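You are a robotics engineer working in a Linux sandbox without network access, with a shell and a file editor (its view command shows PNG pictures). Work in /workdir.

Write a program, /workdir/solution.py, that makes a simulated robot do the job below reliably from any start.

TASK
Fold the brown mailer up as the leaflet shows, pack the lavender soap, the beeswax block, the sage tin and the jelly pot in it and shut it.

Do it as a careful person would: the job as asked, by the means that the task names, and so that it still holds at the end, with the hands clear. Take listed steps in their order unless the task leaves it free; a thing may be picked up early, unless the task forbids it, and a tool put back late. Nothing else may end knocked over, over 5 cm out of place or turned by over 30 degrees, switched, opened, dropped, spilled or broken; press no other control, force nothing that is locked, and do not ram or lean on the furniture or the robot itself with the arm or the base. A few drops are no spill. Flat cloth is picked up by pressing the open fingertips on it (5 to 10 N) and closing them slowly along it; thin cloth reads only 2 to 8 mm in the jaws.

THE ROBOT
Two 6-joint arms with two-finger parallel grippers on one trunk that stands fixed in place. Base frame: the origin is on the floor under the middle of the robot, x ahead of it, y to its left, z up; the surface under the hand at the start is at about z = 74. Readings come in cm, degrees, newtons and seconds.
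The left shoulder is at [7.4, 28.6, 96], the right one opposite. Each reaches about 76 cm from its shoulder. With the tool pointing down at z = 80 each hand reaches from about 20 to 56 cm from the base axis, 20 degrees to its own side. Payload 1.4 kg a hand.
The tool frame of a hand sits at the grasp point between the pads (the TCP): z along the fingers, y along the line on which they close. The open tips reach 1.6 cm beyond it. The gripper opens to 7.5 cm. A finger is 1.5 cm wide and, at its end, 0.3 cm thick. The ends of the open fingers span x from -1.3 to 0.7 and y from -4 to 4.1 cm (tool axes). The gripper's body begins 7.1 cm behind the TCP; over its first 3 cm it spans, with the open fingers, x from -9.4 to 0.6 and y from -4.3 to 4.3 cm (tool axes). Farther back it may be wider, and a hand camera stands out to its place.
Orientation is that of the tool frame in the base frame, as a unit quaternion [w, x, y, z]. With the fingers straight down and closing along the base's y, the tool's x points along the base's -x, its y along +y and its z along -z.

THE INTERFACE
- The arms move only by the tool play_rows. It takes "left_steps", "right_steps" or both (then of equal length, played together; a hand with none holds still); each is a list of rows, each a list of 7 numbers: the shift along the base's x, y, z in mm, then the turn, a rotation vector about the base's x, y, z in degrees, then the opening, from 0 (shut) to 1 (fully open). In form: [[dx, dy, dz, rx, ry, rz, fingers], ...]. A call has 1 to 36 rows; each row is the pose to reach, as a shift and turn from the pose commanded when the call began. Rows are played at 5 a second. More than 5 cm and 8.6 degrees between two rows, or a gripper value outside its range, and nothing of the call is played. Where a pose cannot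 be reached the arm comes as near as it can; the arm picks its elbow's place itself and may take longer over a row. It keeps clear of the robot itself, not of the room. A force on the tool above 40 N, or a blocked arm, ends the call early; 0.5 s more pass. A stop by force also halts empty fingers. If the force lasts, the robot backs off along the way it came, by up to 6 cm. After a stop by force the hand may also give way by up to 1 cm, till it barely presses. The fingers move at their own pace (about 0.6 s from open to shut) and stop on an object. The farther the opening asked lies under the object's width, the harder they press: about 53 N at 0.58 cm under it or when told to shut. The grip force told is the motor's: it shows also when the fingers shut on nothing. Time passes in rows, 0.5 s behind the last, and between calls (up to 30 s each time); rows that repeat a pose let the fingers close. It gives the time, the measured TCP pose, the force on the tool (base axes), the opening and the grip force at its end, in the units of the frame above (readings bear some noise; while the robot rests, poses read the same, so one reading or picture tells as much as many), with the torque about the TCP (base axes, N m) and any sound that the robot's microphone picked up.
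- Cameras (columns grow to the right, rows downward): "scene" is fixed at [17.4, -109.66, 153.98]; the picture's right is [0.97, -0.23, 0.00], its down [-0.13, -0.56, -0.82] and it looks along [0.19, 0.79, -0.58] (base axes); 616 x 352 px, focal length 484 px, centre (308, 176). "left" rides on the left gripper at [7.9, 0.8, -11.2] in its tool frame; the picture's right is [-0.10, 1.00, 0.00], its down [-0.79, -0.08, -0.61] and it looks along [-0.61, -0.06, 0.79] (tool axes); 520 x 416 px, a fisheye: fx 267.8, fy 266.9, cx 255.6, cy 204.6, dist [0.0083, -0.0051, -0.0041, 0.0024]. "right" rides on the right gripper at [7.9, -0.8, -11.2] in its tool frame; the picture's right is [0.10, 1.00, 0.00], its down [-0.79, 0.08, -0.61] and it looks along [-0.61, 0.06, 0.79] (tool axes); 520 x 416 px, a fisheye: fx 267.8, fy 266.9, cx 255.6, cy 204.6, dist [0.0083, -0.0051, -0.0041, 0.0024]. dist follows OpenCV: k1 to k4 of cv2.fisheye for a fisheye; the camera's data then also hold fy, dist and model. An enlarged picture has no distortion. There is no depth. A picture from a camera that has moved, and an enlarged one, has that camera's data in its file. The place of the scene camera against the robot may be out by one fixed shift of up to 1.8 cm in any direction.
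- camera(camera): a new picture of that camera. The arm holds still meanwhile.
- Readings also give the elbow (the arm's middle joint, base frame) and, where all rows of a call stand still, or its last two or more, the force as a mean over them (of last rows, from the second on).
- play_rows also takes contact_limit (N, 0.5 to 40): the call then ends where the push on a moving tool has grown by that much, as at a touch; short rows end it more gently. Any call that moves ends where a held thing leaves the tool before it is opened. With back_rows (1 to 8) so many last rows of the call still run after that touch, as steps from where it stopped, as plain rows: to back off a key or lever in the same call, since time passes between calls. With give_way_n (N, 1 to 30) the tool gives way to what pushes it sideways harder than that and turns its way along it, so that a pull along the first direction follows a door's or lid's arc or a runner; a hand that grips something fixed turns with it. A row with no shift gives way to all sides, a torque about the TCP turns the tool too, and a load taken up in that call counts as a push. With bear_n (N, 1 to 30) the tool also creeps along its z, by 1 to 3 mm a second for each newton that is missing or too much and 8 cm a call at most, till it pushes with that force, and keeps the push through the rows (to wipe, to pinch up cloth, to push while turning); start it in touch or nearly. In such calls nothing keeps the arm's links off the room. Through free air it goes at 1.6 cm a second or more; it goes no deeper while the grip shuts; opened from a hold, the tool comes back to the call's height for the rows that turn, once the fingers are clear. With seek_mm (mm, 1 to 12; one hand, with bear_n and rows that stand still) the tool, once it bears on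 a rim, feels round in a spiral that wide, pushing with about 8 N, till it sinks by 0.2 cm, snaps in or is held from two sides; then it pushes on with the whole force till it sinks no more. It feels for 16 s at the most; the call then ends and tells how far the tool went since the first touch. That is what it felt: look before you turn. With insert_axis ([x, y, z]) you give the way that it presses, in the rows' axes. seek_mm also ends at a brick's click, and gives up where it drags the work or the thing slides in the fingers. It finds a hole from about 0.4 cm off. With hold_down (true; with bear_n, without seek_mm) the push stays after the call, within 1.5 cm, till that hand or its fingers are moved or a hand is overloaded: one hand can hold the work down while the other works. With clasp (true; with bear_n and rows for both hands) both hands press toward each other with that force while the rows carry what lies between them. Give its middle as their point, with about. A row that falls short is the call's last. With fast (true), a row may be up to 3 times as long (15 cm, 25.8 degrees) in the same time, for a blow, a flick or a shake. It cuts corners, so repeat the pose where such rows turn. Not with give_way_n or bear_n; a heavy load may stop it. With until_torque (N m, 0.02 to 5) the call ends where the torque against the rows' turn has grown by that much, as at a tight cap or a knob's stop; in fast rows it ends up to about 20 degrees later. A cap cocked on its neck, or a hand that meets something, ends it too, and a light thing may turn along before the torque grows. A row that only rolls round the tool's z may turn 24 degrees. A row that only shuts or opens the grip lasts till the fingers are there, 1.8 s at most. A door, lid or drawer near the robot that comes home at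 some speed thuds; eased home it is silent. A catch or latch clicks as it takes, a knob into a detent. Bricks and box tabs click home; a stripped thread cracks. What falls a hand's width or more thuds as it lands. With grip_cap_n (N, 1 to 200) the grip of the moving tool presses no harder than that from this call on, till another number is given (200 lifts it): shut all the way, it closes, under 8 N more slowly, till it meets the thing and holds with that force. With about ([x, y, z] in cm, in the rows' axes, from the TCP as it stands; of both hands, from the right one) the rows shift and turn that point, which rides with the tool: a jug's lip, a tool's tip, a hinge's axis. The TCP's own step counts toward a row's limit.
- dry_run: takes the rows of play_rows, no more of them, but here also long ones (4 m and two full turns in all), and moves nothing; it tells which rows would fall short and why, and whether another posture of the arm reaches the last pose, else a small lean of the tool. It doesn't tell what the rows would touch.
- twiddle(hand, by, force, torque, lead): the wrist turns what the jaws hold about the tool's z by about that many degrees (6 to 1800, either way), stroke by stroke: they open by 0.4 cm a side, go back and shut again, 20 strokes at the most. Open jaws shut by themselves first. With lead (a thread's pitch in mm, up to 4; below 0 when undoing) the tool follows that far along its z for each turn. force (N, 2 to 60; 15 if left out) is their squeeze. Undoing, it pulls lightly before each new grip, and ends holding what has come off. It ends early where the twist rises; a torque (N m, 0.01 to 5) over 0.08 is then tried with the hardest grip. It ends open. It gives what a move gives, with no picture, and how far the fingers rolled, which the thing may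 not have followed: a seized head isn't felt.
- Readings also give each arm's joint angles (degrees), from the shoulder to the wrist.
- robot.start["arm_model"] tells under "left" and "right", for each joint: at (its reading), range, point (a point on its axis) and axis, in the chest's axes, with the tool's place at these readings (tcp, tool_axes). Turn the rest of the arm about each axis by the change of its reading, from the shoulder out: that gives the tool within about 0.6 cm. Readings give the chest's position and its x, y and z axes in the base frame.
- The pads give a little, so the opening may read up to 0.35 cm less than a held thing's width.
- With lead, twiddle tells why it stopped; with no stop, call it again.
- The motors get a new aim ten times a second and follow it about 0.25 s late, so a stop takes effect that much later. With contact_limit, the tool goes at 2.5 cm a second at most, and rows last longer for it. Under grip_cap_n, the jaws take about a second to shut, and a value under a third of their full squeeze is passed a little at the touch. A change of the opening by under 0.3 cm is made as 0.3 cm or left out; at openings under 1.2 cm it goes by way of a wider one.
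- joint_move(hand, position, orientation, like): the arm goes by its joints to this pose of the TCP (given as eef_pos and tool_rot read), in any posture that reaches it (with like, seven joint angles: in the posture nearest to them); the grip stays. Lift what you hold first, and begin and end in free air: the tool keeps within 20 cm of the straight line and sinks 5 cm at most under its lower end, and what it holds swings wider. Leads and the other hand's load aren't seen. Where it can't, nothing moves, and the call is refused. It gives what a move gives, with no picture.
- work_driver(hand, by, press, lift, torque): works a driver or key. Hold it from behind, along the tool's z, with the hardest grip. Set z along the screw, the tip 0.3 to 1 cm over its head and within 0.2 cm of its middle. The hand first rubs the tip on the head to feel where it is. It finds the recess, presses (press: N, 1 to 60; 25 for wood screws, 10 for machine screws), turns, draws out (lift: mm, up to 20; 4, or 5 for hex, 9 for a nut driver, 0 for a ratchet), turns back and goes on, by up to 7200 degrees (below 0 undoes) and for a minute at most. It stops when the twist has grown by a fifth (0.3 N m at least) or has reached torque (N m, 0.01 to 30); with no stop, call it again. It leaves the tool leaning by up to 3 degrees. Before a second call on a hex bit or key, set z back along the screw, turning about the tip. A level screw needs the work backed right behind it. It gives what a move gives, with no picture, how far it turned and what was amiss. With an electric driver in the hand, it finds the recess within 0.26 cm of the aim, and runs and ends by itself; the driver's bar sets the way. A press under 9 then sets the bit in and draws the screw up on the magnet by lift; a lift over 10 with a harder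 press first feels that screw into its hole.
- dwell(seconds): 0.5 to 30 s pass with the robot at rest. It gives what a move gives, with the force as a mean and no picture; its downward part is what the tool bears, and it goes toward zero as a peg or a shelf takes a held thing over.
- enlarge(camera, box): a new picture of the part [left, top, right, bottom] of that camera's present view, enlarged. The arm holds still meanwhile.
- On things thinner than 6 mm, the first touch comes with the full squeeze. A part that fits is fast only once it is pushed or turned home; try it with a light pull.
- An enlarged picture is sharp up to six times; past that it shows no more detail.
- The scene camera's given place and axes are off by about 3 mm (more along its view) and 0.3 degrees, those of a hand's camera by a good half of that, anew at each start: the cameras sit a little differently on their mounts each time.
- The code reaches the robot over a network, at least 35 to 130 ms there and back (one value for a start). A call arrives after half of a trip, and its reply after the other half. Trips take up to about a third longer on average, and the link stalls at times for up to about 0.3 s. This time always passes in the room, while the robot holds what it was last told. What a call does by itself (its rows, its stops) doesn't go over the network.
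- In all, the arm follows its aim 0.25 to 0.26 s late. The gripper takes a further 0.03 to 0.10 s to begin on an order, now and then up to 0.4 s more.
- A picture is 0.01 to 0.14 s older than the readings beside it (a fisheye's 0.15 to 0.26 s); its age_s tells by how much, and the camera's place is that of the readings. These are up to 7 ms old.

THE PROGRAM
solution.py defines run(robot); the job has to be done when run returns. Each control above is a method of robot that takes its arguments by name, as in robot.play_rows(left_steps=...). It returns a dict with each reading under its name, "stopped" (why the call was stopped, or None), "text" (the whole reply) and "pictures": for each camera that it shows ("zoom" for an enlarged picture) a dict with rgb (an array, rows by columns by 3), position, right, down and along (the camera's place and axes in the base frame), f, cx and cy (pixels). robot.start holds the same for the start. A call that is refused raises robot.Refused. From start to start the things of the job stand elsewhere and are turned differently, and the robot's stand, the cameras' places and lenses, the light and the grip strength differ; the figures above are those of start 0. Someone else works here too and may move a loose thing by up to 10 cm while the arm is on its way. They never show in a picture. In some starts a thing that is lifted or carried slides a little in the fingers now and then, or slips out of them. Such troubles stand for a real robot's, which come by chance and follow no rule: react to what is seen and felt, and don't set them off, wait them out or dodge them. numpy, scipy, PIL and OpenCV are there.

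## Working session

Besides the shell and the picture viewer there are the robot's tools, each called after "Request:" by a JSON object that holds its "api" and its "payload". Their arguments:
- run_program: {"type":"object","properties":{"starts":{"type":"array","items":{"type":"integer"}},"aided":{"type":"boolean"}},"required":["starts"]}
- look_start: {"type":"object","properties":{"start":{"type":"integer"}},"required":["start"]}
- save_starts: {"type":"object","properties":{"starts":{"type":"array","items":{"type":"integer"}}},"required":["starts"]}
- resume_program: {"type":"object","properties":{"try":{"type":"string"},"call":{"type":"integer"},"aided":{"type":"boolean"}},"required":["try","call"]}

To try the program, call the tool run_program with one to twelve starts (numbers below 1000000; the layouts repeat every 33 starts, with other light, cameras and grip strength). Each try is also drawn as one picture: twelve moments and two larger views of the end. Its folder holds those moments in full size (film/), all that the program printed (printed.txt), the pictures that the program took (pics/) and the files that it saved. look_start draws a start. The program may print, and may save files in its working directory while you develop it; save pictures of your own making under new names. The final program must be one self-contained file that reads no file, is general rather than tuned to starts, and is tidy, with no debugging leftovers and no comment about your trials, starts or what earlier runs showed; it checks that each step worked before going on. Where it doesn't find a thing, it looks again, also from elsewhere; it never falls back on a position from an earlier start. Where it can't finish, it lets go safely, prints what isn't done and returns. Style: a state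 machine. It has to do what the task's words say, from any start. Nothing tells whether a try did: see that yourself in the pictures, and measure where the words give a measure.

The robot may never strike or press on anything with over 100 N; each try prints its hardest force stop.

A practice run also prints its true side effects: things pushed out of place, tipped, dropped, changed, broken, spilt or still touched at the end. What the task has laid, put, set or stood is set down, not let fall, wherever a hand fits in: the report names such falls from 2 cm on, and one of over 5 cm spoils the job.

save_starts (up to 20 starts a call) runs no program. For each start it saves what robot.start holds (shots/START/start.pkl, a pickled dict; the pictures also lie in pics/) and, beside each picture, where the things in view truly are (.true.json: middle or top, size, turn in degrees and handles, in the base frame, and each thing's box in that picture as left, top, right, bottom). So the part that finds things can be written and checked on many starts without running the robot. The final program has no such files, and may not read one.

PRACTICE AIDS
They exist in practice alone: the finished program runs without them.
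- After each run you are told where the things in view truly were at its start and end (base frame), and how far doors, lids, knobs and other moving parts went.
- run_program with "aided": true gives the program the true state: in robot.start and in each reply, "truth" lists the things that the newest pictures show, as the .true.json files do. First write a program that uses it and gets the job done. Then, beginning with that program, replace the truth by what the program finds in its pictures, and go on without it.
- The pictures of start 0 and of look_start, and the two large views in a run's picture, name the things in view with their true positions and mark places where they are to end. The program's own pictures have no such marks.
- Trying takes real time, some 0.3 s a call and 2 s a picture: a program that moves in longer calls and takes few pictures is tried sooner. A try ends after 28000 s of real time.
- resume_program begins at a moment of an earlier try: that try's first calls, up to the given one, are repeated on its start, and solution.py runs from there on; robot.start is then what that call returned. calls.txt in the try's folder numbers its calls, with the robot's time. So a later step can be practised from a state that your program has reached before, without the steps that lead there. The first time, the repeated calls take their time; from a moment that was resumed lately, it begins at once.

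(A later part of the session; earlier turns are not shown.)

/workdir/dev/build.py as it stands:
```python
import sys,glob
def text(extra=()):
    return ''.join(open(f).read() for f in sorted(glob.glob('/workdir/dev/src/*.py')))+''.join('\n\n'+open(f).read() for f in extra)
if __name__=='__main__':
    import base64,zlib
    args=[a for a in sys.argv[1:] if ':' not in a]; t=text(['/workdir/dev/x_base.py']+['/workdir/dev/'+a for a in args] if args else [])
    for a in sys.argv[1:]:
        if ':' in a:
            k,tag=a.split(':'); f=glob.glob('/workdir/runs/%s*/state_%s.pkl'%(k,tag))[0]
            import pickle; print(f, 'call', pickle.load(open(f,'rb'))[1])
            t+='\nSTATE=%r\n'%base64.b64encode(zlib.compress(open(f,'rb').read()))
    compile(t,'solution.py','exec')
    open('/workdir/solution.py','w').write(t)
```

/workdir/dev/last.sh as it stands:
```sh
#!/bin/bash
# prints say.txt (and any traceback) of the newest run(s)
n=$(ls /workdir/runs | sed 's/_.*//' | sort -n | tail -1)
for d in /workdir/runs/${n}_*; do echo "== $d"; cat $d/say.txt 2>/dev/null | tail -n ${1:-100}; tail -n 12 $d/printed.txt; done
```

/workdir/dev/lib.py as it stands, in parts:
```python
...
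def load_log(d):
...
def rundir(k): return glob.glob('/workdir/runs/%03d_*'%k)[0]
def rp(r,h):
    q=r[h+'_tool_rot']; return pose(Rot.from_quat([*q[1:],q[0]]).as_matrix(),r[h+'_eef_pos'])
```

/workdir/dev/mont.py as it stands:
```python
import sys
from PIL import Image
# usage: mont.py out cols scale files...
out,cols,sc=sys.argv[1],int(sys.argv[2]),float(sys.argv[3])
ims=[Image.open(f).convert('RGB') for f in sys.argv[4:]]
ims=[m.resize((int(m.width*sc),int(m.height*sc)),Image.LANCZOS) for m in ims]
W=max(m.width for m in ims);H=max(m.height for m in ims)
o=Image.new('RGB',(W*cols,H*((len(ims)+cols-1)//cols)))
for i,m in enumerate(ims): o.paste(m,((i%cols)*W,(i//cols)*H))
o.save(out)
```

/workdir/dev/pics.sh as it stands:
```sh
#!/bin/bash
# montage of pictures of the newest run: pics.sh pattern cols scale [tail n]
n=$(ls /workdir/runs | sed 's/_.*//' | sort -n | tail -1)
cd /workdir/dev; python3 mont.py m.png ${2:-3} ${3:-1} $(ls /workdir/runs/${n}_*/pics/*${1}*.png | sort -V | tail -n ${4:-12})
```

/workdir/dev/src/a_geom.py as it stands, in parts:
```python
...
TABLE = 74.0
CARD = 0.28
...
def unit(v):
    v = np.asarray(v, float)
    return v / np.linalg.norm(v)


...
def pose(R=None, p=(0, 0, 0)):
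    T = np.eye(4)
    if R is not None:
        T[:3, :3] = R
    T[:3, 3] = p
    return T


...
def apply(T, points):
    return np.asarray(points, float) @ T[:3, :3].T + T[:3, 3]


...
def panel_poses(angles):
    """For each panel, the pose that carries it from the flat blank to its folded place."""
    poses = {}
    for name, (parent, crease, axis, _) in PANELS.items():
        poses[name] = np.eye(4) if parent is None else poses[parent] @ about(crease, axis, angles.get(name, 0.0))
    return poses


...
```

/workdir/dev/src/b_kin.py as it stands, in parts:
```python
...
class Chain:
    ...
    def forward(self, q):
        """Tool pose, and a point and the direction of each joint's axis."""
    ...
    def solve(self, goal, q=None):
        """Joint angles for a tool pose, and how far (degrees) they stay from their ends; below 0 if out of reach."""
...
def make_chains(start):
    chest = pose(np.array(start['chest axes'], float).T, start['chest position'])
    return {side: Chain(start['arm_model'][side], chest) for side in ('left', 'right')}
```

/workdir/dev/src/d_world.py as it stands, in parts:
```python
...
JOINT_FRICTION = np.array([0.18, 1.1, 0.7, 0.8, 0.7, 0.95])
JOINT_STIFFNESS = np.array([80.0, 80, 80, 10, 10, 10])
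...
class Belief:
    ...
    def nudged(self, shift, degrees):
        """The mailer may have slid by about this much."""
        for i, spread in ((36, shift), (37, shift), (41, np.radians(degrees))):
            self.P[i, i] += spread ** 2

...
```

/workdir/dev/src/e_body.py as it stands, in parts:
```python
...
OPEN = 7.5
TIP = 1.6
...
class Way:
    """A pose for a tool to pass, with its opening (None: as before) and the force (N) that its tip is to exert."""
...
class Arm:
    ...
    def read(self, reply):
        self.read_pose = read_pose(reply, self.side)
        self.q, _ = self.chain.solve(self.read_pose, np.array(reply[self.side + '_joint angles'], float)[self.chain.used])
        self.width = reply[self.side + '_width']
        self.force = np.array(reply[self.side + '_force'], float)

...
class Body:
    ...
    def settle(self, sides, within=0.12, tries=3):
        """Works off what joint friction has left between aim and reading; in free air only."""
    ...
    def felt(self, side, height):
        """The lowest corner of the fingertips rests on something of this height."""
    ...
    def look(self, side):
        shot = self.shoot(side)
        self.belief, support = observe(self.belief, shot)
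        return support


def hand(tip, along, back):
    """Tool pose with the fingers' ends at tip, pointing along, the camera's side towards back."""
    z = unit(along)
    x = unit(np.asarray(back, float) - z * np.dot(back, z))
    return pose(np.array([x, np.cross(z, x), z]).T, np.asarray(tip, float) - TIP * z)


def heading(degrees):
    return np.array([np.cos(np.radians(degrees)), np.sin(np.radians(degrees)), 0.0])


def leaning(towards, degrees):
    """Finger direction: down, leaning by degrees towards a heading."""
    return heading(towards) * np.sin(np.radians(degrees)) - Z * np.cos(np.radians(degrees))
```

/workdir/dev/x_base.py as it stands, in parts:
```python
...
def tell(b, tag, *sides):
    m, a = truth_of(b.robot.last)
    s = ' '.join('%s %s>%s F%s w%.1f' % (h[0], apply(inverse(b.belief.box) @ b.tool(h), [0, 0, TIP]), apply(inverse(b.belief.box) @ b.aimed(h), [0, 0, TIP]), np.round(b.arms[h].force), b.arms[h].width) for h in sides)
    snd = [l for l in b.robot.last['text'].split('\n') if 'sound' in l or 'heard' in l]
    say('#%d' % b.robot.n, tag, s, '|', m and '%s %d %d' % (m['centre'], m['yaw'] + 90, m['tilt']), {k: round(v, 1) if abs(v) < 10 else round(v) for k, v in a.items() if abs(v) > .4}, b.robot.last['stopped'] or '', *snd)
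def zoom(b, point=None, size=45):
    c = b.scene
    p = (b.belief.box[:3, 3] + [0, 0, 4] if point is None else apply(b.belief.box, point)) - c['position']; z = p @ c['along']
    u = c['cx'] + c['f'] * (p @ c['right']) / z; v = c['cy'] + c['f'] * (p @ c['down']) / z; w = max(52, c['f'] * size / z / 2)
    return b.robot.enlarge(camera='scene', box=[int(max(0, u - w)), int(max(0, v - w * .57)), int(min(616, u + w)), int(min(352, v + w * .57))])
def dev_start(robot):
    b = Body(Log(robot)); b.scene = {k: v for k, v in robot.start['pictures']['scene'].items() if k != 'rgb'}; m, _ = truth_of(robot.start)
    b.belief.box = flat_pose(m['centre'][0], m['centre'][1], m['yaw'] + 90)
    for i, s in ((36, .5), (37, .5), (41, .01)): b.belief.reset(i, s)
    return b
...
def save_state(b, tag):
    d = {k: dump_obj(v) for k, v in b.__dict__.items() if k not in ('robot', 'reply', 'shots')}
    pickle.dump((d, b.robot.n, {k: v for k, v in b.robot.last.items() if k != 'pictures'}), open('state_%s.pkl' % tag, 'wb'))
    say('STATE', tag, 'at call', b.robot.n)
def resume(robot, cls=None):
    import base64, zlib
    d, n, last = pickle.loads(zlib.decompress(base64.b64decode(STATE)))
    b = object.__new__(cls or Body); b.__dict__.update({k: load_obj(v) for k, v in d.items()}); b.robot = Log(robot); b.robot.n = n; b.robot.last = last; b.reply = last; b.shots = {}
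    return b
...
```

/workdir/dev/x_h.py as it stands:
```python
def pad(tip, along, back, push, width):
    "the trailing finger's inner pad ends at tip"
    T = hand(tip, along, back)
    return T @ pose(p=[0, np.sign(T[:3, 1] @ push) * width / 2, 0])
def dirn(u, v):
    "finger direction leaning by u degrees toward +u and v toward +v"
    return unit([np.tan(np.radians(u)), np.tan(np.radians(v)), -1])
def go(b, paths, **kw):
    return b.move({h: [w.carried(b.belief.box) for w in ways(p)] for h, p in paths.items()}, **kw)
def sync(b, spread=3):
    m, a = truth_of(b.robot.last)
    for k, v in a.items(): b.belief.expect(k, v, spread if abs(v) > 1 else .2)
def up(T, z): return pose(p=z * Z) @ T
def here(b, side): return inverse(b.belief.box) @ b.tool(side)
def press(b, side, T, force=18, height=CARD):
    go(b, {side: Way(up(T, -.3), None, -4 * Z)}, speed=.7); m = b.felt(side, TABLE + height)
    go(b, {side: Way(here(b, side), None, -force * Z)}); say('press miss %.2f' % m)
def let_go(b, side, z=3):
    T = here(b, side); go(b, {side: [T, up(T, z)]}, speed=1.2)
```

```bash
cd /workdir/dev
cat >> x_h.py <<'E'
def tip_of(b, side): return apply(here(b, side), TIP * Z)
def flick(b, w, name, e, hd, back, F=4., fw=10, top=45):
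    "friction lift"
    p = heading(hd); e = np.array([*e, .05])
    L = lambda tip: pad(tip, unit(-Z + np.tan(np.radians(fw)) * p), heading(back), p, 3)
    go(b, {w: Way(L(e - .9 * p + 1.5 * Z), 3)}); b.settle([w]); b.belief.nudged(.2, .7); b.look(w)
    go(b, {w: [L(e - .9 * p - .5 * Z)]}, speed=.5); go(b, {w: Way(L(e - .9 * p), 3, -6 * Z)}, leading=0); m = b.felt(w, TABLE)
    for f in (4, 2.5, 1, -.5, -2):
        go(b, {w: Way(L(e), 3, F * p - f * Z)}, speed=.5, leading=0); d = (here(b, w)[:3, 3] - L(e)[:3, 3]) @ p; tell(b, 'slide %.1f d=%.2f' % (f, d), w)
        if d > 0: break
    def arc(psi, f):
        T = panel_poses({name: psi})[name]
        return Way(L(apply(T, e)), 3, f * T[:3, :3] @ p + 4 * Z)
    go(b, {w: [arc(8, F), arc(25, F), arc(top, F)]}, speed=.8, ramp=4, leading=0); tell(b, 'lifted', w)
    T = here(b, w); go(b, {w: [T, pose(p=-4 * p) @ T]}, speed=1.2); tell(b, 'off', w)
def units(phi): return min(phi, 14) + .37 * max(phi - 14, 0)
def wall_way(e, phi, r, v, along, back, k=.03, off=.4):
    "e=+1 back wall, -1 front wall"
    a = np.radians(phi); out = np.array([e * np.cos(a), 0, np.sin(a)]); n = np.array([-e * np.sin(a), 0, np.cos(a)])
    return Way(hand(np.array([6.15 * e, v, .14]) + r * out - off * n, along, back), 0, k * 19 * units(phi) / r * n)
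E
cat > x_e12.py <<'E'
def run(robot):
    b = dev_start(robot); w, o, s = 'left', 'right', 1
    go(b, {'left': hand([-2, 12, 16], dirn(5, -10), heading(160)), 'right': hand([-2, -12, 16], dirn(5, 10), heading(200))})
    b.look('left'); b.look('right')
    H = hand([-2, -3 * s, CARD + .25], dirn(10, 25 * s), heading(-120 * s))
    go(b, {o: Way(up(H, 3), 0)}); b.settle([o]); b.look(o)
    press(b, o, H, 26); tell(b, 'hold', o)
    flick(b, w, 'backearL', (8.9, 15.2), -90, 180); sync(b); zoom(b)
    save_state(b, 'a')
    A = dirn(22, -52); S = lambda tip: Way(hand(tip, A, -X), 0)
    go(b, {w: [S([10.3, 19, 3]), S([10.3, 16.5, .7])]}, speed=1.5); b.settle([w]); b.look(w)
    go(b, {w: [S([10.3, 15, .45]), S([10.3, 10.5, .45])]}, speed=.7); zoom(b); tell(b, 'under', w)
    for phi, v in ((12, 9.5), (22, 8.7), (35, 8.3), (48, 8.3)):
        go(b, {w: wall_way(1, phi, 4.3, v, A, -X)}, speed=.6); zoom(b); tell(b, 'push %d' % phi, w)
    go(b, {w: [wall_way(1, 25, 4.3, 9, A, -X, 0), S([10.3, 12, 1.5]), S([10.3, 17.5, 1.5])]}, speed=1); zoom(b); tell(b, 'off', w); sync(b)
    save_state(b, 'b')
E
python3 build.py x_h.py x_e12.py
```

```text
(no output)
```

Request:
{"api": "run_program", "payload": {"starts": [15], "aided": true}}

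```text
start 15: the program ran to its end; ended at 40 s after 38 calls; force stops 0; side effects: gift box is still touched; picture: runs/029_start15/film.png
truly, at the start (base frame, cm): brown mailer middle [34.4, 0.3, 74.1], turned -90.0 degrees; lavender soap middle [55.4, -23.8, 75.2], turned -66.0 degrees; brown mailer inside top [34.8, 0.3, 74.3], turned -90.0 degrees; beeswax block middle [42.8, 37.0, 75.0], turned -31.0 degrees; sage tin middle [64.9, 20.8, 75.2], turned 13.0 degrees; jelly pot middle [63.5, -21.9, 75.9], turned -15.0 degrees; brown mailer left outer wall middle [34.3, 13.3, 74.1], turned to 0.0 degrees (shut 90.0, open 0.0); brown mailer right outer wall middle [34.5, -12.7, 74.1], turned to 0.0 degrees (shut 90.0, open 0.0); brown mailer left wall top middle [34.3, 16.8, 74.1], turned to 0.0 degrees (shut 90.0, open 0.0); brown mailer left front ear middle [25.2, 12.5, 74.1], turned to -0.0 degrees (shut 90.0, open 0.0); brown mailer right wall top middle [34.5, -16.1, 74.1], turned to 0.0 degrees (shut 90.0, open 0.0); brown mailer right front ear middle [25.3, -12.0, 74.1], turned to -0.0 degrees (shut 90.0, open 0.0); brown mailer left inner wall middle [34.3, 20.3, 74.1], turned to 0.0 degrees (shut 90.0, open 0.0); brown mailer right inner wall middle [34.6, -19.6, 74.1], turned to 0.0 degrees (shut 90.0, open 0.0); brown mailer right back ear middle [43.7, -11.8, 74.1], turned to 0.0 degrees (shut 90.0, open 0.0); brown mailer front wall middle [25.1, 0.3, 74.1], turned to 0.0 degrees (shut 90.0, open 0.0)
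truly, at the end (base frame, cm): brown mailer middle [34.4, 0.3, 74.1], turned -90.0 degrees; lavender soap middle [55.4, -23.8, 75.2], turned -66.0 degrees; brown mailer inside top [34.8, 0.3, 74.3], turned -90.0 degrees; beeswax block middle [42.8, 37.0, 75.0], turned -31.0 degrees; sage tin middle [64.9, 20.8, 75.2], turned 13.0 degrees; jelly pot middle [63.5, -21.9, 75.9], turned -15.0 degrees; brown mailer left back ear middle [43.5, 11.4, 76.4], turned to 55.7 degrees (shut 90.0, open 0.0); brown mailer front wall middle [25.1, 0.2, 74.2], turned to 0.0 degrees (shut 90.0, open 0.0); brown mailer right outer wall middle [34.5, -12.7, 74.2], turned to 0.0 degrees (shut 90.0, open 0.0); brown mailer right front ear middle [25.3, -12.0, 74.2], turned to 0.0 degrees (shut 90.0, open 0.0); brown mailer left inner wall middle [34.3, 20.2, 74.2], turned to -0.0 degrees (shut 90.0, open 0.0); brown mailer left wall top middle [34.3, 16.8, 74.2], turned to -0.0 degrees (shut 90.0, open 0.0); brown mailer left lid wing middle [52.9, 11.4, 74.2], turned to 0.0 degrees (shut 90.0, open 0.0); brown mailer left outer wall middle [34.3, 13.3, 74.2], turned to 0.0 degrees (shut 90.0, open 0.0); brown mailer right wall top middle [34.5, -16.2, 74.2], turned to -0.0 degrees (shut 90.0, open 0.0); brown mailer back wall middle [43.7, 0.3, 74.1], turned to -0.0 degrees (shut 90.0, open 0.0)
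truly, parts that move: brown mailer left outer wall turns from 90 (shut) to 0 (open) degrees: 0 at the start, 0 to 0 on the way, 0 at the end; brown mailer right outer wall turns from 90 (shut) to 0 (open) degrees: 0 at the start, 0 to 0 on the way, 0 at the end; brown mailer left wall top turns from 90 (shut) to 0 (open) degrees: 0 at the start, 0 to 0 on the way, -0 at the end; brown mailer left front ear turns from 90 (shut) to 0 (open) degrees: -0 at the start, -0 to -0 on the way, 0 at the end; brown mailer right wall top turns from 90 (shut) to 0 (open) degrees: 0 at the start, 0 to 0 on the way, -0 at the end; brown mailer right front ear turns from 90 (shut) to 0 (open) degrees: -0 at the start, -0 to -0 on the way, 0 at the end; brown mailer left inner wall turns from 90 (shut) to 0 (open) degrees: 0 at the start, 0 to 0 on the way, -0 at the end; brown mailer right inner wall turns from 90 (shut) to 0 (open) degrees: 0 at the start, 0 to 0 on the way, -0 at the end
```

```bash
cd /workdir/dev; ./last.sh; ./pics.sh zoom 3 .7 6
```

```text
== /workdir/runs/029_start15
press miss -0.03
#10 hold r [-3.8 -4.3  0.2]>[-3.  -3.9  0.6] F[ 2.  3. 20.] w0.0 | [34.4, 0.3, 74.1] 0 0 {} 
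#18 slide 4.0 d=0.41 l [ 8.9 13.3  0.4]>[ 8.9 13.7  0.3] F[-3.  3.  2.] w3.0 | [34.4, 0.3, 74.1] 0 0 {} 
#19 lifted l [ 8.9 12.5  3.4]>[ 8.8 12.1  4.3] F[ 1.  4. -1.] w3.0 | [34.4, 0.3, 74.1] 0 0 {'backearL': 30} 
#20 off l [ 8.8 16.3  3.1]>[ 8.9 16.5  3.4] F[ 2. -1. -1.] w3.0 | [34.4, 0.3, 74.1] 0 0 {'backearL': 9.2} 
STATE a at call 21
#28 under l [10.3 11.   0.4]>[10.2 10.5  0.4] F[1. 3. 1.] w0.0 | [34.4, 0.3, 74.1] 0 0 {'backearL': 45} 
#30 push 12 l [10.3 10.1  0.7]>[10.4  9.5  0.6] F[-2.  3.  1.] w0.0 | [34.4, 0.3, 74.1] 0 0 {'backearL': 54} 
#32 push 22 l [10.4  9.8  0.8]>[10.3  8.7  1.4] F[ 2.  4. -3.] w0.0 | [34.4, 0.3, 74.1] 0 0 {'backearL': 56} 
#34 push 35 l [10.2  9.7  1.1]>[9.9 8.3 2.3] F[ 5.  3. -5.] w0.0 | [34.4, 0.3, 74.1] 0 0 {'backearL': 58, 'back': 4.5} 
#36 push 48 l [9.4 9.7 1.7]>[9.3 8.3 3.1] F[ 4.  4. -4.] w0.0 | [34.4, 0.3, 74.1] 0 0 {'backearL': 78, 'back': 4.1} 
#38 off l [10.5 17.6  1.5]>[10.3 17.5  1.5] F[-2. -0.  2.] w0.0 | [34.4, 0.3, 74.1] 0 0 {'backearL': 56} 
STATE b at call 38
```

```bash
cd /workdir/dev
cat >> x_h.py <<'E'
def spatula(s, e, lean=62, yaw=22, width=4):
    a = np.cos(np.radians(yaw)) * leaning(-90 * s, lean) + np.sin(np.radians(yaw)) * e * X
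    return lambda tip: pad(tip, a, -e * X, Z, width)
def wall_pt(e, phi, r, v, off=.14):
    a = np.radians(phi); out = np.array([e * np.cos(a), 0, np.sin(a)]); n = np.array([-e * np.sin(a), 0, np.cos(a)])
    return np.array([6.15 * e, v, .14]) + r * out - off * n, 19 * (units(phi) + 3) / r * n
E
cat > x_e13.py <<'E'
def run(robot):
    b = resume(robot); w, o, s = 'left', 'right', 1
    S = spatula(1, 1)
    go(b, {w: [Way(S([11, 18, 3]), 4), S([11, 16.5, .7])]}, speed=1.5); b.settle([w]); b.look(w)
    go(b, {w: [S([11, 15.3, .2]), S([11, 14, .2]), S([11, 11, .4])]}, speed=.7); zoom(b); tell(b, 'under', w)
    for phi, v, dz in ((6, 10.6, .5), (12, 9.8, .3), (20, 8.8, -.2), (33, 8.3, -.4), (45, 8.3, -.4)):
        t, f = wall_pt(1, phi, 5, v)
        go(b, {w: Way(S(t + dz * Z), 4, .04 * f)}, speed=.6); zoom(b); tell(b, 'push %d' % phi, w)
    go(b, {w: [S(wall_pt(1, 18, 5, 9)[0]), S([11, 12, 1.5]), S([11, 17.5, 1.5])]}, speed=1); zoom(b); tell(b, 'off', w); sync(b)
    save_state(b, 'b')
E
python3 build.py x_h.py x_e13.py 029:a
```

```text
/workdir/runs/029_start15/state_a.pkl call 21
```

Request:
{"api": "resume_program", "payload": {"try": "029_start15", "call": 21, "aided": true}}

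```text
start 15: the program ran to its end; ended at 41 s after 19 calls; force stops 0; side effects: gift box is still touched; picture: runs/030_start15/film.png
truly, at the start (base frame, cm): brown mailer middle [34.4, 0.3, 74.1], turned -90.0 degrees; lavender soap middle [55.4, -23.8, 75.2], turned -66.0 degrees; brown mailer inside top [34.8, 0.3, 74.3], turned -90.0 degrees; beeswax block middle [42.8, 37.0, 75.0], turned -31.0 degrees; sage tin middle [64.9, 20.8, 75.2], turned 13.0 degrees; jelly pot middle [63.5, -21.9, 75.9], turned -15.0 degrees; brown mailer left outer wall middle [34.3, 13.3, 74.1], turned to 0.0 degrees (shut 90.0, open 0.0); brown mailer right outer wall middle [34.5, -12.7, 74.1], turned to 0.0 degrees (shut 90.0, open 0.0); brown mailer left wall top middle [34.3, 16.8, 74.1], turned to 0.0 degrees (shut 90.0, open 0.0); brown mailer left front ear middle [25.2, 12.5, 74.1], turned to -0.0 degrees (shut 90.0, open 0.0); brown mailer right wall top middle [34.5, -16.1, 74.1], turned to 0.0 degrees (shut 90.0, open 0.0); brown mailer right front ear middle [25.3, -12.0, 74.1], turned to -0.0 degrees (shut 90.0, open 0.0); brown mailer left inner wall middle [34.3, 20.3, 74.1], turned to 0.0 degrees (shut 90.0, open 0.0); brown mailer right inner wall middle [34.6, -19.6, 74.1], turned to 0.0 degrees (shut 90.0, open 0.0); brown mailer right back ear middle [43.7, -11.8, 74.1], turned to 0.0 degrees (shut 90.0, open 0.0); brown mailer front wall middle [25.1, 0.3, 74.1], turned to 0.0 degrees (shut 90.0, open 0.0)
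truly, at the end (base frame, cm): brown mailer middle [34.4, 0.2, 74.1], turned -90.0 degrees; lavender soap middle [55.4, -23.8, 75.2], turned -66.0 degrees; brown mailer inside top [34.8, 0.2, 74.3], turned -90.0 degrees; beeswax block middle [42.8, 37.0, 75.0], turned -31.0 degrees; sage tin middle [64.9, 20.8, 75.2], turned 13.0 degrees; jelly pot middle [63.5, -21.9, 75.9], turned -15.0 degrees; brown mailer left back ear middle [43.6, 12.3, 74.9], turned to 16.5 degrees (shut 90.0, open 0.0); brown mailer front wall middle [25.2, 0.2, 74.2], turned to 0.6 degrees (shut 90.0, open 0.0); brown mailer right outer wall middle [34.4, -12.8, 74.2], turned to 0.1 degrees (shut 90.0, open 0.0); brown mailer right front ear middle [25.2, -12.0, 74.2], turned to 0.0 degrees (shut 90.0, open 0.0); brown mailer left wall top middle [34.5, 16.6, 74.2], turned to -0.0 degrees (shut 90.0, open 0.0); brown mailer left inner wall middle [34.5, 20.1, 74.2], turned to -0.0 degrees (shut 90.0, open 0.0); brown mailer left lid wing middle [53.0, 11.1, 74.2], turned to -0.0 degrees (shut 90.0, open 0.0); brown mailer left outer wall middle [34.5, 13.2, 74.2], turned to 0.0 degrees (shut 90.0, open 0.0); brown mailer right wall top middle [34.4, -16.3, 74.2], turned to -0.0 degrees (shut 90.0, open 0.0); brown mailer back wall middle [43.7, 0.1, 74.2], turned to 0.2 degrees (shut 90.0, open 0.0)
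truly, parts that move: brown mailer left outer wall turns from 90 (shut) to 0 (open) degrees: 0 at the start, 0 to 0 on the way, 0 at the end; brown mailer right outer wall turns from 90 (shut) to 0 (open) degrees: 0 at the start, 0 to 0.1 on the way, 0.1 at the end; brown mailer left wall top turns from 90 (shut) to 0 (open) degrees: 0 at the start, 0 to 0 on the way, -0 at the end; brown mailer left front ear turns from 90 (shut) to 0 (open) degrees: -0 at the start, -0 to -0 on the way, 0 at the end; brown mailer right wall top turns from 90 (shut) to 0 (open) degrees: 0 at the start, 0 to 0 on the way, -0 at the end; brown mailer right front ear turns from 90 (shut) to 0 (open) degrees: -0 at the start, -0 to -0 on the way, 0 at the end; brown mailer left inner wall turns from 90 (shut) to 0 (open) degrees: 0 at the start, 0 to 0 on the way, -0 at the end; brown mailer right inner wall turns from 90 (shut) to 0 (open) degrees: 0 at the start, 0 to 0 on the way, -0 at the end
```

```bash
cd /workdir/dev; ./last.sh; ./pics.sh zoom 3 .7 6
```

```text
== /workdir/runs/030_start15
#28 under l [11.  10.4  2.1]>[10.9 10.1  2. ] F[0. 2. 2.] w3.9 | [34.4, 0.3, 74.1] 0 0 {'backearL': 21} 
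#30 push 6 l [11.  10.   2.4]>[11.1  9.7  2.8] F[ 0.  0. -2.] w3.9 | [34.4, 0.3, 74.1] 0 0 {'backearL': 23} 
#32 push 12 l [11.   9.5  2.7]>[11.1  8.9  3.1] F[ 3.  2. -4.] w3.9 | [34.4, 0.3, 74.1] 0 0 {'backearL': 28} 
#34 push 20 l [11.   8.9  2.7]>[10.9  7.9  3.3] F[ 2.  4. -4.] w3.9 | [34.5, 0.3, 74.1] 0 0 {'backearL': 30, 'back': 2.0} 
#36 push 33 l [10.9  8.7  3.2]>[10.4  7.4  4.1] F[ 4.  4. -6.] w4.0 | [34.5, 0.2, 74.2] 0 0 {'backearL': 35, 'back': 6.9} 
#38 push 45 l [10.6  8.7  3.7]>[9.8 7.4 4.9] F[ 6.  4. -6.] w4.0 | [34.4, 0.2, 74.2] 0 1 {'backearL': 37, 'front': 0.6, 'back': 11} 
#40 off l [10.8 16.5  2.9]>[11.  16.6  3.2] F[-0. -1. -2.] w3.9 | [34.4, 0.2, 74.1] 0 0 {'backearL': 16, 'front': 0.6} 
STATE b at call 40
```

```bash
cd /workdir/dev; cat >> x_h.py <<'E'
def insist(b, w, T, f, extra, k, tag='', rounds=3, speed=.7, grip=None):
    "go to T pushing with k*f + extra; raise k until the tip is there along f"
    n = unit(f)
    for i in range(rounds):
        go(b, {w: Way(T, grip, k * f + extra)}, speed=speed)
        lag = apply(T, TIP * Z) - tip_of(b, w); d = lag @ n
        if abs(d) < .35 or (d < 0 and i): break
        k = np.clip(k + 2.2 * d / np.linalg.norm(f), 0, 22 / np.linalg.norm(f))
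        if d < 0: break
    tell(b, '%s k=%.3f F=%.1f lag=%.1f n=%d' % (tag, k, k * np.linalg.norm(f), d, i), w)
    return k
E
cat > x_e13.py <<'E'
def run(robot):
    b = dev_start(robot); w, o, s = 'left', 'right', 1
    go(b, {'left': hand([-2, 12, 16], dirn(5, -10), heading(160)), 'right': hand([-2, -12, 16], dirn(5, 10), heading(200))})
    b.look('left'); b.look('right')
    H = hand([.5, -3 * s, CARD + .25], dirn(10, 25 * s), heading(-120 * s))
    go(b, {o: Way(up(H, 3), 0)}); b.settle([o]); b.look(o)
    press(b, o, H, 28); tell(b, 'hold', o)
    flick(b, w, 'backearL', (8.9, 15.2), -90, 180, top=50); sync(b)
    S = spatula(1, 1)
    go(b, {w: [Way(S([11, 18, 3]), 4), S([11, 16.5, .7])]}, speed=1.5); b.settle([w]); b.look(w)
    go(b, {w: [S([11, 15.3, .2]), S([11, 14, .2]), S([11, 10.5, .4])]}, speed=.7); zoom(b); tell(b, 'under', w)
    k = .06
    for phi, v, dz, inward in ((8, 10.2, .5, 0), (13, 9, .1, 2), (24, 8.5, -.3, 2), (38, 8.5, -.3, 1)):
        t, f = wall_pt(1, phi, 5, v); k = insist(b, w, S(t + dz * Z), f, -inward * s * Y, k, 'push %d' % phi); zoom(b)
    go(b, {w: [S(wall_pt(1, 15, 5, 9)[0]), S([11, 12, 1.5]), S([11, 17.5, 1.5])]}, speed=1); zoom(b); tell(b, 'off', w); sync(b)
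    save_state(b, 'a')
    F = lambda tip, du=-8, dv=-48: hand(tip, dirn(du, dv), -X)
    go(b, {w: [Way(S([11, 19, 5]), 4), Way(F([17.5, 18, 3]), 0), F([17.5, 16, .8])]}, speed=1.5); b.look(w)
    go(b, {w: F([17.3, 11.3, .7])}, speed=.7); tell(b, 'under', w)
    for phi, r, v in ((20, 10.8, 9), (35, 9.5, 7.5), (55, 8, 7), (80, 7, 7), (105, 6.5, 7)):
        t, f = wall_pt(1, phi, r, v, .6); k = insist(b, w, F(t), f, 0 * Z, k, 'push %d' % phi); zoom(b)
    go(b, {w: [F(wall_pt(1, 50, 7.5, 7, .6)[0]), F(wall_pt(1, 40, 9, 12, .6)[0]), F(wall_pt(1, 40, 10, 17, .6)[0])]}, speed=1.5); zoom(b); tell(b, 'off', w); sync(b)
    save_state(b, 'b')
E
python3 build.py x_h.py x_e13.py
```

```text
(no output)
```

Request:
{"api": "run_program", "payload": {"starts": [15], "aided": true}}

```text
start 15: the program ran to its end; ended at 59 s after 53 calls; force stops 0; side effects: gift box is still touched; picture: runs/031_start15/film.png
truly, at the start (base frame, cm): brown mailer middle [34.4, 0.3, 74.1], turned -90.0 degrees; lavender soap middle [55.4, -23.8, 75.2], turned -66.0 degrees; brown mailer inside top [34.8, 0.3, 74.3], turned -90.0 degrees; beeswax block middle [42.8, 37.0, 75.0], turned -31.0 degrees; sage tin middle [64.9, 20.8, 75.2], turned 13.0 degrees; jelly pot middle [63.5, -21.9, 75.9], turned -15.0 degrees; brown mailer left outer wall middle [34.3, 13.3, 74.1], turned to 0.0 degrees (shut 90.0, open 0.0); brown mailer right outer wall middle [34.5, -12.7, 74.1], turned to 0.0 degrees (shut 90.0, open 0.0); brown mailer left wall top middle [34.3, 16.8, 74.1], turned to 0.0 degrees (shut 90.0, open 0.0); brown mailer left front ear middle [25.2, 12.5, 74.1], turned to -0.0 degrees (shut 90.0, open 0.0); brown mailer right wall top middle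 [34.5, -16.1, 74.1], turned to 0.0 degrees (shut 90.0, open 0.0); brown mailer right front ear middle [25.3, -12.0, 74.1], turned to -0.0 degrees (shut 90.0, open 0.0); brown mailer left inner wall middle [34.3, 20.3, 74.1], turned to 0.0 degrees (shut 90.0, open 0.0); brown mailer right inner wall middle [34.6, -19.6, 74.1], turned to 0.0 degrees (shut 90.0, open 0.0); brown mailer right back ear middle [43.7, -11.8, 74.1], turned to 0.0 degrees (shut 90.0, open 0.0); brown mailer front wall middle [25.1, 0.3, 74.1], turned to 0.0 degrees (shut 90.0, open 0.0)
truly, at the end (base frame, cm): brown mailer middle [34.4, -0.4, 74.1], turned -91.0 degrees; lavender soap middle [55.4, -23.8, 75.2], turned -66.0 degrees; brown mailer inside top [34.8, -0.4, 74.3], turned -91.0 degrees; beeswax block middle [42.8, 37.0, 75.0], turned -31.0 degrees; sage tin middle [64.9, 20.8, 75.2], turned 13.0 degrees; jelly pot middle [63.5, -21.9, 75.9], turned -15.0 degrees; brown mailer right outer wall middle [34.1, -13.4, 74.2], turned to 0.0 degrees (shut 90.0, open 0.0); brown mailer front wall middle [25.1, -0.2, 74.2], turned to 0.0 degrees (shut 90.0, open 0.0); brown mailer back wall middle [43.7, -0.6, 74.2], turned to 0.0 degrees (shut 90.0, open 0.0); brown mailer left back ear middle [43.8, 10.8, 76.2], turned to 47.8 degrees (shut 90.0, open 0.0); brown mailer right front ear middle [24.9, -12.4, 74.2], turned to 0.0 degrees (shut 90.0, open 0.0); brown mailer right wall top middle [34.0, -16.8, 74.2], turned to -0.0 degrees (shut 90.0, open 0.0); brown mailer left lid wing middle [53.1, 10.3, 74.2], turned to 0.2 degrees (shut 90.0, open 0.0); brown mailer right back ear middle [43.3, -12.8, 74.2], turned to 0.0 degrees (shut 90.0, open 0.0); brown mailer right inner wall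 middle [33.9, -20.3, 74.2], turned to -0.0 degrees (shut 90.0, open 0.0); brown mailer left inner wall middle [34.8, 19.5, 74.2], turned to 0.0 degrees (shut 90.0, open 0.0)
truly, parts that move: brown mailer left outer wall turns from 90 (shut) to 0 (open) degrees: 0 at the start, 0 to 0 on the way, 0 at the end; brown mailer right outer wall turns from 90 (shut) to 0 (open) degrees: 0 at the start, 0 to 0 on the way, 0 at the end; brown mailer left wall top turns from 90 (shut) to 0 (open) degrees: 0 at the start, 0 to 0 on the way, 0 at the end; brown mailer left front ear turns from 90 (shut) to 0 (open) degrees: -0 at the start, -0 to -0 on the way, -0 at the end; brown mailer right wall top turns from 90 (shut) to 0 (open) degrees: 0 at the start, 0 to 0 on the way, -0 at the end; brown mailer right front ear turns from 90 (shut) to 0 (open) degrees: -0 at the start, -0 to -0 on the way, 0 at the end; brown mailer left inner wall turns from 90 (shut) to 0 (open) degrees: 0 at the start, 0 to 0 on the way, 0 at the end; brown mailer right inner wall turns from 90 (shut) to 0 (open) degrees: 0 at the start, 0 to 0 on the way, -0 at the end
```

```bash
cd /workdir/dev; ./last.sh; ./pics.sh zoom 3 .7 6
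```

```text
== /workdir/runs/031_start15
press miss -0.11
#10 hold r [-0.9 -4.7  0.1]>[-0.3 -4.2  0.6] F[ 2.  4. 21.] w0.0 | [34.4, 0.3, 74.1] 0 0 {} 
#17 slide 4.0 d=0.41 l [ 8.9 13.3  0.4]>[ 8.9 13.7  0.3] F[-2.  4.  3.] w3.0 | [34.4, 0.3, 74.1] 0 0 {} 
#18 lifted l [ 8.9 12.3  3.7]>[ 8.8 11.8  4.7] F[1. 3. 0.] w3.0 | [34.4, 0.3, 74.1] 0 0 {'backearL': 33} 
#19 off l [ 8.7 16.2  3.2]>[ 8.9 16.3  3.7] F[ 3. -2. -1.] w3.0 | [34.4, 0.3, 74.1] 0 0 {'backearL': 11} 
#26 under l [11.   9.9  2.1]>[10.9  9.6  2. ] F[-1.  2.  2.] w3.9 | [34.4, 0.3, 74.1] 0 0 {'backearL': 22} 
#27 push 8 k=0.060 F=2.5 lag=0.2 n=0 l [10.9  9.5  2.7]>[11.1  9.3  3. ] F[ 2.  1. -4.] w3.9 | [34.4, 0.3, 74.1] 0 0 {'backearL': 29, 'back': 1.1} 
#29 push 13 k=0.060 F=3.6 lag=0.3 n=0 l [11.1  8.7  2.7]>[11.1  8.1  3. ] F[ 1.  6. -3.] w4.0 | [34.5, 0.2, 74.1] 0 0 {'backearL': 31, 'back': 3.0} 
#33 push 24 k=0.088 F=6.9 lag=0.3 n=2 l [11.2  8.2  3.4]>[10.8  7.6  3.5] F[ 4.  5. -7.] w4.0 | [34.6, 0.0, 74.1] -1 0 {'backearL': 34, 'back': 9.7} 
#35 push 38 k=0.061 F=6.0 lag=-1.2 n=0 l [9.3 7.1 5.4]>[10.1  7.6  4.5] F[ 1.  2. -2.] w3.9 | [34.3, -0.2, 74.1] 0 0 {'backearL': 105} 
#38 off l [10.9 16.5  2.9]>[11.  16.6  3.2] F[ 0. -1. -2.] w3.9 | [34.3, -0.2, 74.1] 0 0 {'backearL': 48} 
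STATE a at call 38
#41 under l [17.2 12.5  0.4]>[17.3 11.3  0.7] F[4. 5. 0.] w0.0 | [34.3, -0.2, 74.1] 0 0 {'backearL': 48} 
#42 push 20 k=0.061 F=2.1 lag=-0.1 n=0 l [16.1  8.8  3.2]>[16.5  9.   3.3] F[ 3. -1. -1.] w0.0 | [34.4, -0.4, 74.1] -1 0 {'backearL': 48} 
#44 push 35 k=0.030 F=1.5 lag=-0.7 n=0 l [13.4  7.2  5.4]>[14.3  7.5  5.1] F[ 5.  0. -2.] w0.0 | [34.4, -0.4, 74.1] -1 0 {'backearL': 48} 
#46 push 55 k=0.002 F=0.1 lag=-1.0 n=0 l [10.   6.9  6.4]>[11.2  7.   6.3] F[ 3.  0. -2.] w0.0 | [34.4, -0.4, 74.1] -1 0 {'backearL': 48} 
#48 push 80 k=0.002 F=0.2 lag=-0.2 n=0 l [7.7 7.2 6.6]>[8.  7.  6.9] F[ 3.  1. -2.] w0.0 | [34.4, -0.4, 74.1] -1 0 {'backearL': 48} 
#50 push 105 k=0.000 F=0.0 lag=-0.4 n=0 l [4.7 7.2 6.2]>[5.  7.  6.6] F[ 3.  1. -2.] w0.0 | [34.4, -0.4, 74.1] -1 0 {'backearL': 48} 
#53 off l [14.3 17.2  6.4]>[14.2 17.   6.1] F[-3. -1.  1.] w0.0 | [34.4, -0.4, 74.1] -1 0 {'backearL': 48} 
STATE b at call 53
```

```bash
cd /workdir/dev; cat > tq.py <<'E'
from lib import *
k=int(sys.argv[1]); h=sys.argv[2]; a,b=int(sys.argv[3]),int(sys.argv[4])
L=load_log(rundir(k)); st=L[0]['r']; ch=make_chains(st)[h]; cmd=rp(st,h)
for e in L[1:]:
    if e['name']!='play_rows': continue
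    r=e['r']; s=e['kw'].get(h+'_steps')
    if s:
        x=np.array(s[-1]); cmd=pose(Rot.from_rotvec(np.radians(x[3:6])).as_matrix()@cmd[:3,:3],cmd[:3,3]+x[:3]/10)
        if a<=e['n']<=b:
            q,_=ch.solve(rp(r,h),np.array(r[h+'_joint angles'])[ch.used]); qc,_=ch.solve(cmd,q)
            T,P,A=ch.forward(q); Jv=np.cross(A,apply(T,TIP*Z)-P)/100; K=JOINT_STIFFNESS; tau=K*np.radians(qc-q); fr=K*np.radians(JOINT_FRICTION)
            W=Jv/fr[:,None]; F=np.linalg.lstsq(W,tau/fr,rcond=None)[0]
            print(e['n'],'dq',qc-q,'F',F,'+-',np.sqrt(np.diag(np.linalg.inv(W.T@W))),'res',tau/fr-W@F)
E
python3 tq.py 31 left 16 50; python3 tq.py 17 left 10 50 | head -30
```

```text
16 dq [-0.07  1.33  1.05 -0.15  1.58 -0.25] F [-0.07  0.24 -5.4 ] +- [0.52 0.55 2.31] res [-0.09 -0.16  0.37 -0.06 -0.09  0.11]
17 dq [ 0.83  1.13 -0.08 -1.37 -1.72  1.24] F [-0.01 -3.05 -3.61] +- [0.52 0.56 2.24] res [ 0.08  0.24 -0.47  0.12  0.21  0.75]
18 dq [ 1.45 -1.52 -0.89  0.04 -2.35  1.68] F [-1.18 -3.78 -0.91] +- [0.52 0.55 2.2 ] res [ 1.61 -1.6  -1.42  0.33  1.98  0.84]
19 dq [-0.33 -1.87  0.84 -0.67 -0.64 -0.92] F [0.63 0.6  3.19] +- [0.54 0.54 2.3 ] res [-0.59 -0.87  2.03 -0.37 -0.81 -0.99]
20 dq [ 0.29  0.88  0.58 -1.56  0.19  0.74] F [ 1.52 -1.61 -0.14] +- [0.86 0.78 0.89] res [-0.05  0.94  1.34 -0.6   0.    0.63]
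21 dq [ 0.37  0.91  0.65 -1.45 -0.65  0.68] F [ 1.   -1.7   0.54] +- [0.86 0.78 0.89] res [-0.05  1.06  1.36 -0.67 -0.05  0.4 ]
22 dq [ 0.39  0.98  0.59 -0.82 -0.72  0.49] F [ 0.47 -1.6   0.25] +- [0.86 0.78 0.89] res [-0.05  0.99  1.02 -0.55 -0.06  0.27]
23 dq [ 0.44  0.99  0.47  0.86 -0.6  -0.79] F [-0.8  -1.32 -0.92] +- [0.86 0.78 0.89] res [-0.02  0.58  0.18 -0.28 -0.2  -0.8 ]
25 dq [ 0.66  1.03  0.43 -0.61  0.62  0.92] F [ 1.38 -3.13 -1.5 ] +- [0.8  0.85 0.9 ] res [-0.01  0.77  0.95 -0.34  0.13  0.97]
27 dq [ 0.53 -1.83  0.19 -0.79 -0.96  1.15] F [ 0.33 -2.07  0.88] +- [0.8  0.85 0.9 ] res [ 0.08 -1.37  0.66  0.18  0.3   0.76]
29 dq [ 1.79 -1.44  0.1  -2.99 -2.63  2.37] F [ 1.59 -7.31  1.62] +- [0.8  0.86 0.9 ] res [ 0.07 -0.6   1.4  -0.15  0.35  1.26]
31 dq [ 2.25 -2.78  0.64 -2.02 -4.15  2.53] F [ 0.04 -8.04  1.83] +- [0.8  0.87 0.9 ] res [ 0.15 -1.93  1.72  0.03  0.52  1.26]
32 dq [ 2.2  -2.75  0.23 -1.79 -5.34  2.56] F [-1.04 -7.29  2.94] +- [0.8  0.87 0.9 ] res [ 0.11 -1.75  0.93  0.23  0.41  1.1 ]
33 dq [ 2.11 -2.82  0.05 -1.7  -6.11  2.64] F [-1.82 -6.55  3.81] +- [0.8  0.87 0.9 ] res [ 0.09 -1.69  0.55  0.34  0.36  1.05]
35 dq [ 1.16 -1.86  0.17  0.95 -4.67  1.48] F [-3.3  -2.34  2.22] +- [0.77 0.9  0.89] res [ 0.04 -1.43 -0.33  0.54  0.2   0.7 ]
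37 dq [-0.33 -1.32 -0.74  1.25 -0.98 -0.99] F [-1.67  1.8   1.23] +- [0.87 0.78 0.88] res [ 0.08 -1.1  -1.41  0.6  -0.04 -1.14]
39 dq [ 0.2   1.16  0.63 -0.61  0.21  0.74] F [ 0.13 -0.75 -1.13] +- [0.69 0.55 0.9 ] res [-0.2   0.75  0.73 -0.15 -0.21  0.89]
41 dq [ 1.68 -1.59  0.82 -2.09 -0.44  1.31] F [ 0.81 -5.36 -3.33] +- [0.69 0.57 0.89] res [ 0.21 -2.24  0.86 -0.03  0.61  1.13]
42 dq [ 0.4  -2.17  0.61 -0.36 -0.76  0.91] F [ 0.15 -1.25  0.33] +- [0.69 0.6  0.87] res [ 0.12 -1.83  1.04 -0.08  0.38  0.68]
44 dq [ 0.36 -1.8   0.31 -0.19 -0.95  0.55] F [ 0.   -1.14  0.56] +- [0.68 0.64 0.87] res [ 0.11 -1.46  0.62 -0.04  0.28  0.27]
46 dq [ 0.5  -1.74  0.39 -0.75  0.33  0.89] F [ 0.2  -1.84 -1.23] +- [0.67 0.69 0.89] res [ 0.16 -1.84  0.5   0.02  0.47  0.88]
48 dq [ 0.45 -1.84  0.93 -1.4   0.86  0.9 ] F [ 0.61 -2.06 -2.  ] +- [0.65 0.73 0.93] res [ 0.11 -2.06  1.3  -0.15  0.38  1.01]
50 dq [ 0.5  -1.69  0.58 -0.97  0.75  0.76] F [ 0.27 -2.22 -2.05] +- [0.64 0.78 0.96] res [ 0.15 -1.93  0.73 -0.03  0.41  0.84]
```

```bash
cd /workdir/dev; cat > tq2.py <<'E'
from lib import *
import json
exec(open('x_base.py').read().split('def tell')[0].split("np.set_printoptions(precision=1, suppress=True, linewidth=200)")[1])
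k=int(sys.argv[1]); h=sys.argv[2]; name=sys.argv[3]
L=load_log(rundir(k))
for e in L[1:]:
    r=e['r']
    if e['name']!='play_rows' or not e['kw'].get(h+'_steps'): continue
    T={t['name']:t for t in r.get('truth',[])}; t=T.get('brown mailer '+name)
    if not t: continue
    F=-np.array(r[h+'_force']); M=-np.array(r[h+'_ft_torque'])*100; p=np.array(r[h+'_eef_pos'])
    print(e['n'],t['now'],'F',F,'M crease %.0f'%((M+np.cross(p-t['pivot'],F))@np.array(t['axis'])))
E
python3 tq2.py 21 left 'back wall'; python3 tq2.py 21 right 'back wall' | head -0; cat ../runs/017*/say.txt | cut -c1-170 | tail -22
```

```text
4 -0.0 F [ 2.2 -1.4 -1.1] M crease -7
5 -0.0 F [ 2.2 -0.8 -0.6] M crease -9
6 -0.0 F [ 1.2 -0.5 -0.3] M crease -12
7 -0.0 F [ 1.8  0.1 -0.2] M crease -10
11 0.0 F [-1.9 -0.9 -6. ] M crease -8
12 0.0 F [-1.3 -2.4 -0.2] M crease 5
13 0.0 F [ 1.   0.6 -1.7] M crease -0
15 0.0 F [ 2.8 -0.2  0.1] M crease -9
17 0.1 F [ 3.3 -0.7 -0. ] M crease -10
19 5.8 F [-3.8  0.2 -0. ] M crease 27
20 12.2 F [-7.4  0.6  2.4] M crease 50
21 12.8 F [-5.2  0.3  1.1] M crease 42
24 40.1 F [-2.5  0.1 -1. ] M crease 48
26 64.2 F [-2.6  0.4 -1.1] M crease 40
28 100.2 F [-2.5 -0.9 -1.4] M crease 33
30 126.7 F [ 1.4 -0.5 -2.3] M crease 19
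32 142.0 F [-0.2 -2.4 -6.4] M crease 81
34 94.6 F [ 1.2  0.3 -2.4] M crease -7
35 73.3 F [ 2.1  0.2 -1.1] M crease -15
#136 later  | [43.6, -7.3, 74.2] 9 0 {'frontearL': 43} 
#137 push l [-8.7  8.7  3.9]>[-8.8  8.2  4. ] F[-1.  3.  1.] w0.0 | [43.6, -7.3, 74.2] 9 0 {'frontearL': 104} 
#139 held  | [43.6, -7.3, 74.2] 9 0 {'frontearL': 102} 
#141 released l [-9.3 15.3  1.5]>[-8.8 15.   2. ] F[ 2. -1. -1.] w0.0 | [43.6, -7.3, 74.2] 9 0 {'frontearL': 56} 
#142 later  | [43.6, -7.3, 74.2] 9 0 {'frontearL': 56} 
#143 push l [-8.8  7.3  3.2]>[-8.8  6.8  3.2] F[-2.  3.  1.] w0.0 | [43.6, -7.3, 74.2] 9 0 {'frontearL': 128} 
#145 held  | [43.6, -7.3, 74.2] 9 0 {'frontearL': 128} 
#147 released l [-9.  15.1  1.7]>[-8.8 15.   2. ] F[ 2. -1. -2.] w0.0 | [43.6, -7.3, 74.2] 9 0 {'frontearL': 71} 
#148 later  | [43.6, -7.2, 74.2] 9 0 {'frontearL': 71} 
#149 push l [-8.7  6.1  2.1]>[-8.8  5.8  2. ] F[-2.  4.  1.] w0.0 | [43.6, -7.2, 74.2] 9 0 {'frontearL': 151} 
#151 held  | [43.6, -7.2, 74.2] 9 0 {'frontearL': 152} 
#153 released l [-9.3 15.3  1.5]>[-8.8 15.   2. ] F[ 2. -2. -2.] w0.0 | [43.6, -7.2, 74.2] 9 0 {'frontearL': 86} 
#154 later  | [43.6, -7.2, 74.2] 9 0 {'frontearL': 86} 
#155 push l [-8.7  5.5  0.8]>[-8.8  5.2 -0.6] F[-3.  5.  9.] w0.0 | [43.6, -7.2, 74.2] 9 0 {'frontearL': 172} 
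#157 held  | [43.6, -7.2, 74.2] 9 0 {'frontearL': 172} 
#159 released l [-9.  15.2  1.6]>[-8.8 15.   2. ] F[ 1. -2. -1.] w0.0 | [43.6, -7.2, 74.2] 9 0 {'frontearL': 100} 
#160 later  | [43.6, -7.2, 74.2] 9 0 {'frontearL': 100} 
#161 push l [-8.7  5.5  0.8]>[-8.8  5.2 -0.6] F[-4.  5.  9.] w0.0 | [43.6, -7.2, 74.2] 9 0 {'frontearL': 172} 
#163 held  | [43.6, -7.2, 74.2] 9 0 {'frontearL': 172} 
#165 released l [-8.9 15.1  1.6]>[-8.8 15.   2. ] F[ 2. -2. -2.] w0.0 | [43.6, -7.2, 74.2] 9 0 {'frontearL': 103} 
#166 later  | [43.6, -7.2, 74.2] 9 0 {'frontearL': 103} 
STATE b at call 167Exception ignored on flushing sys.stdout:
BrokenPipeError: [Errno 32] Broken pipe
```

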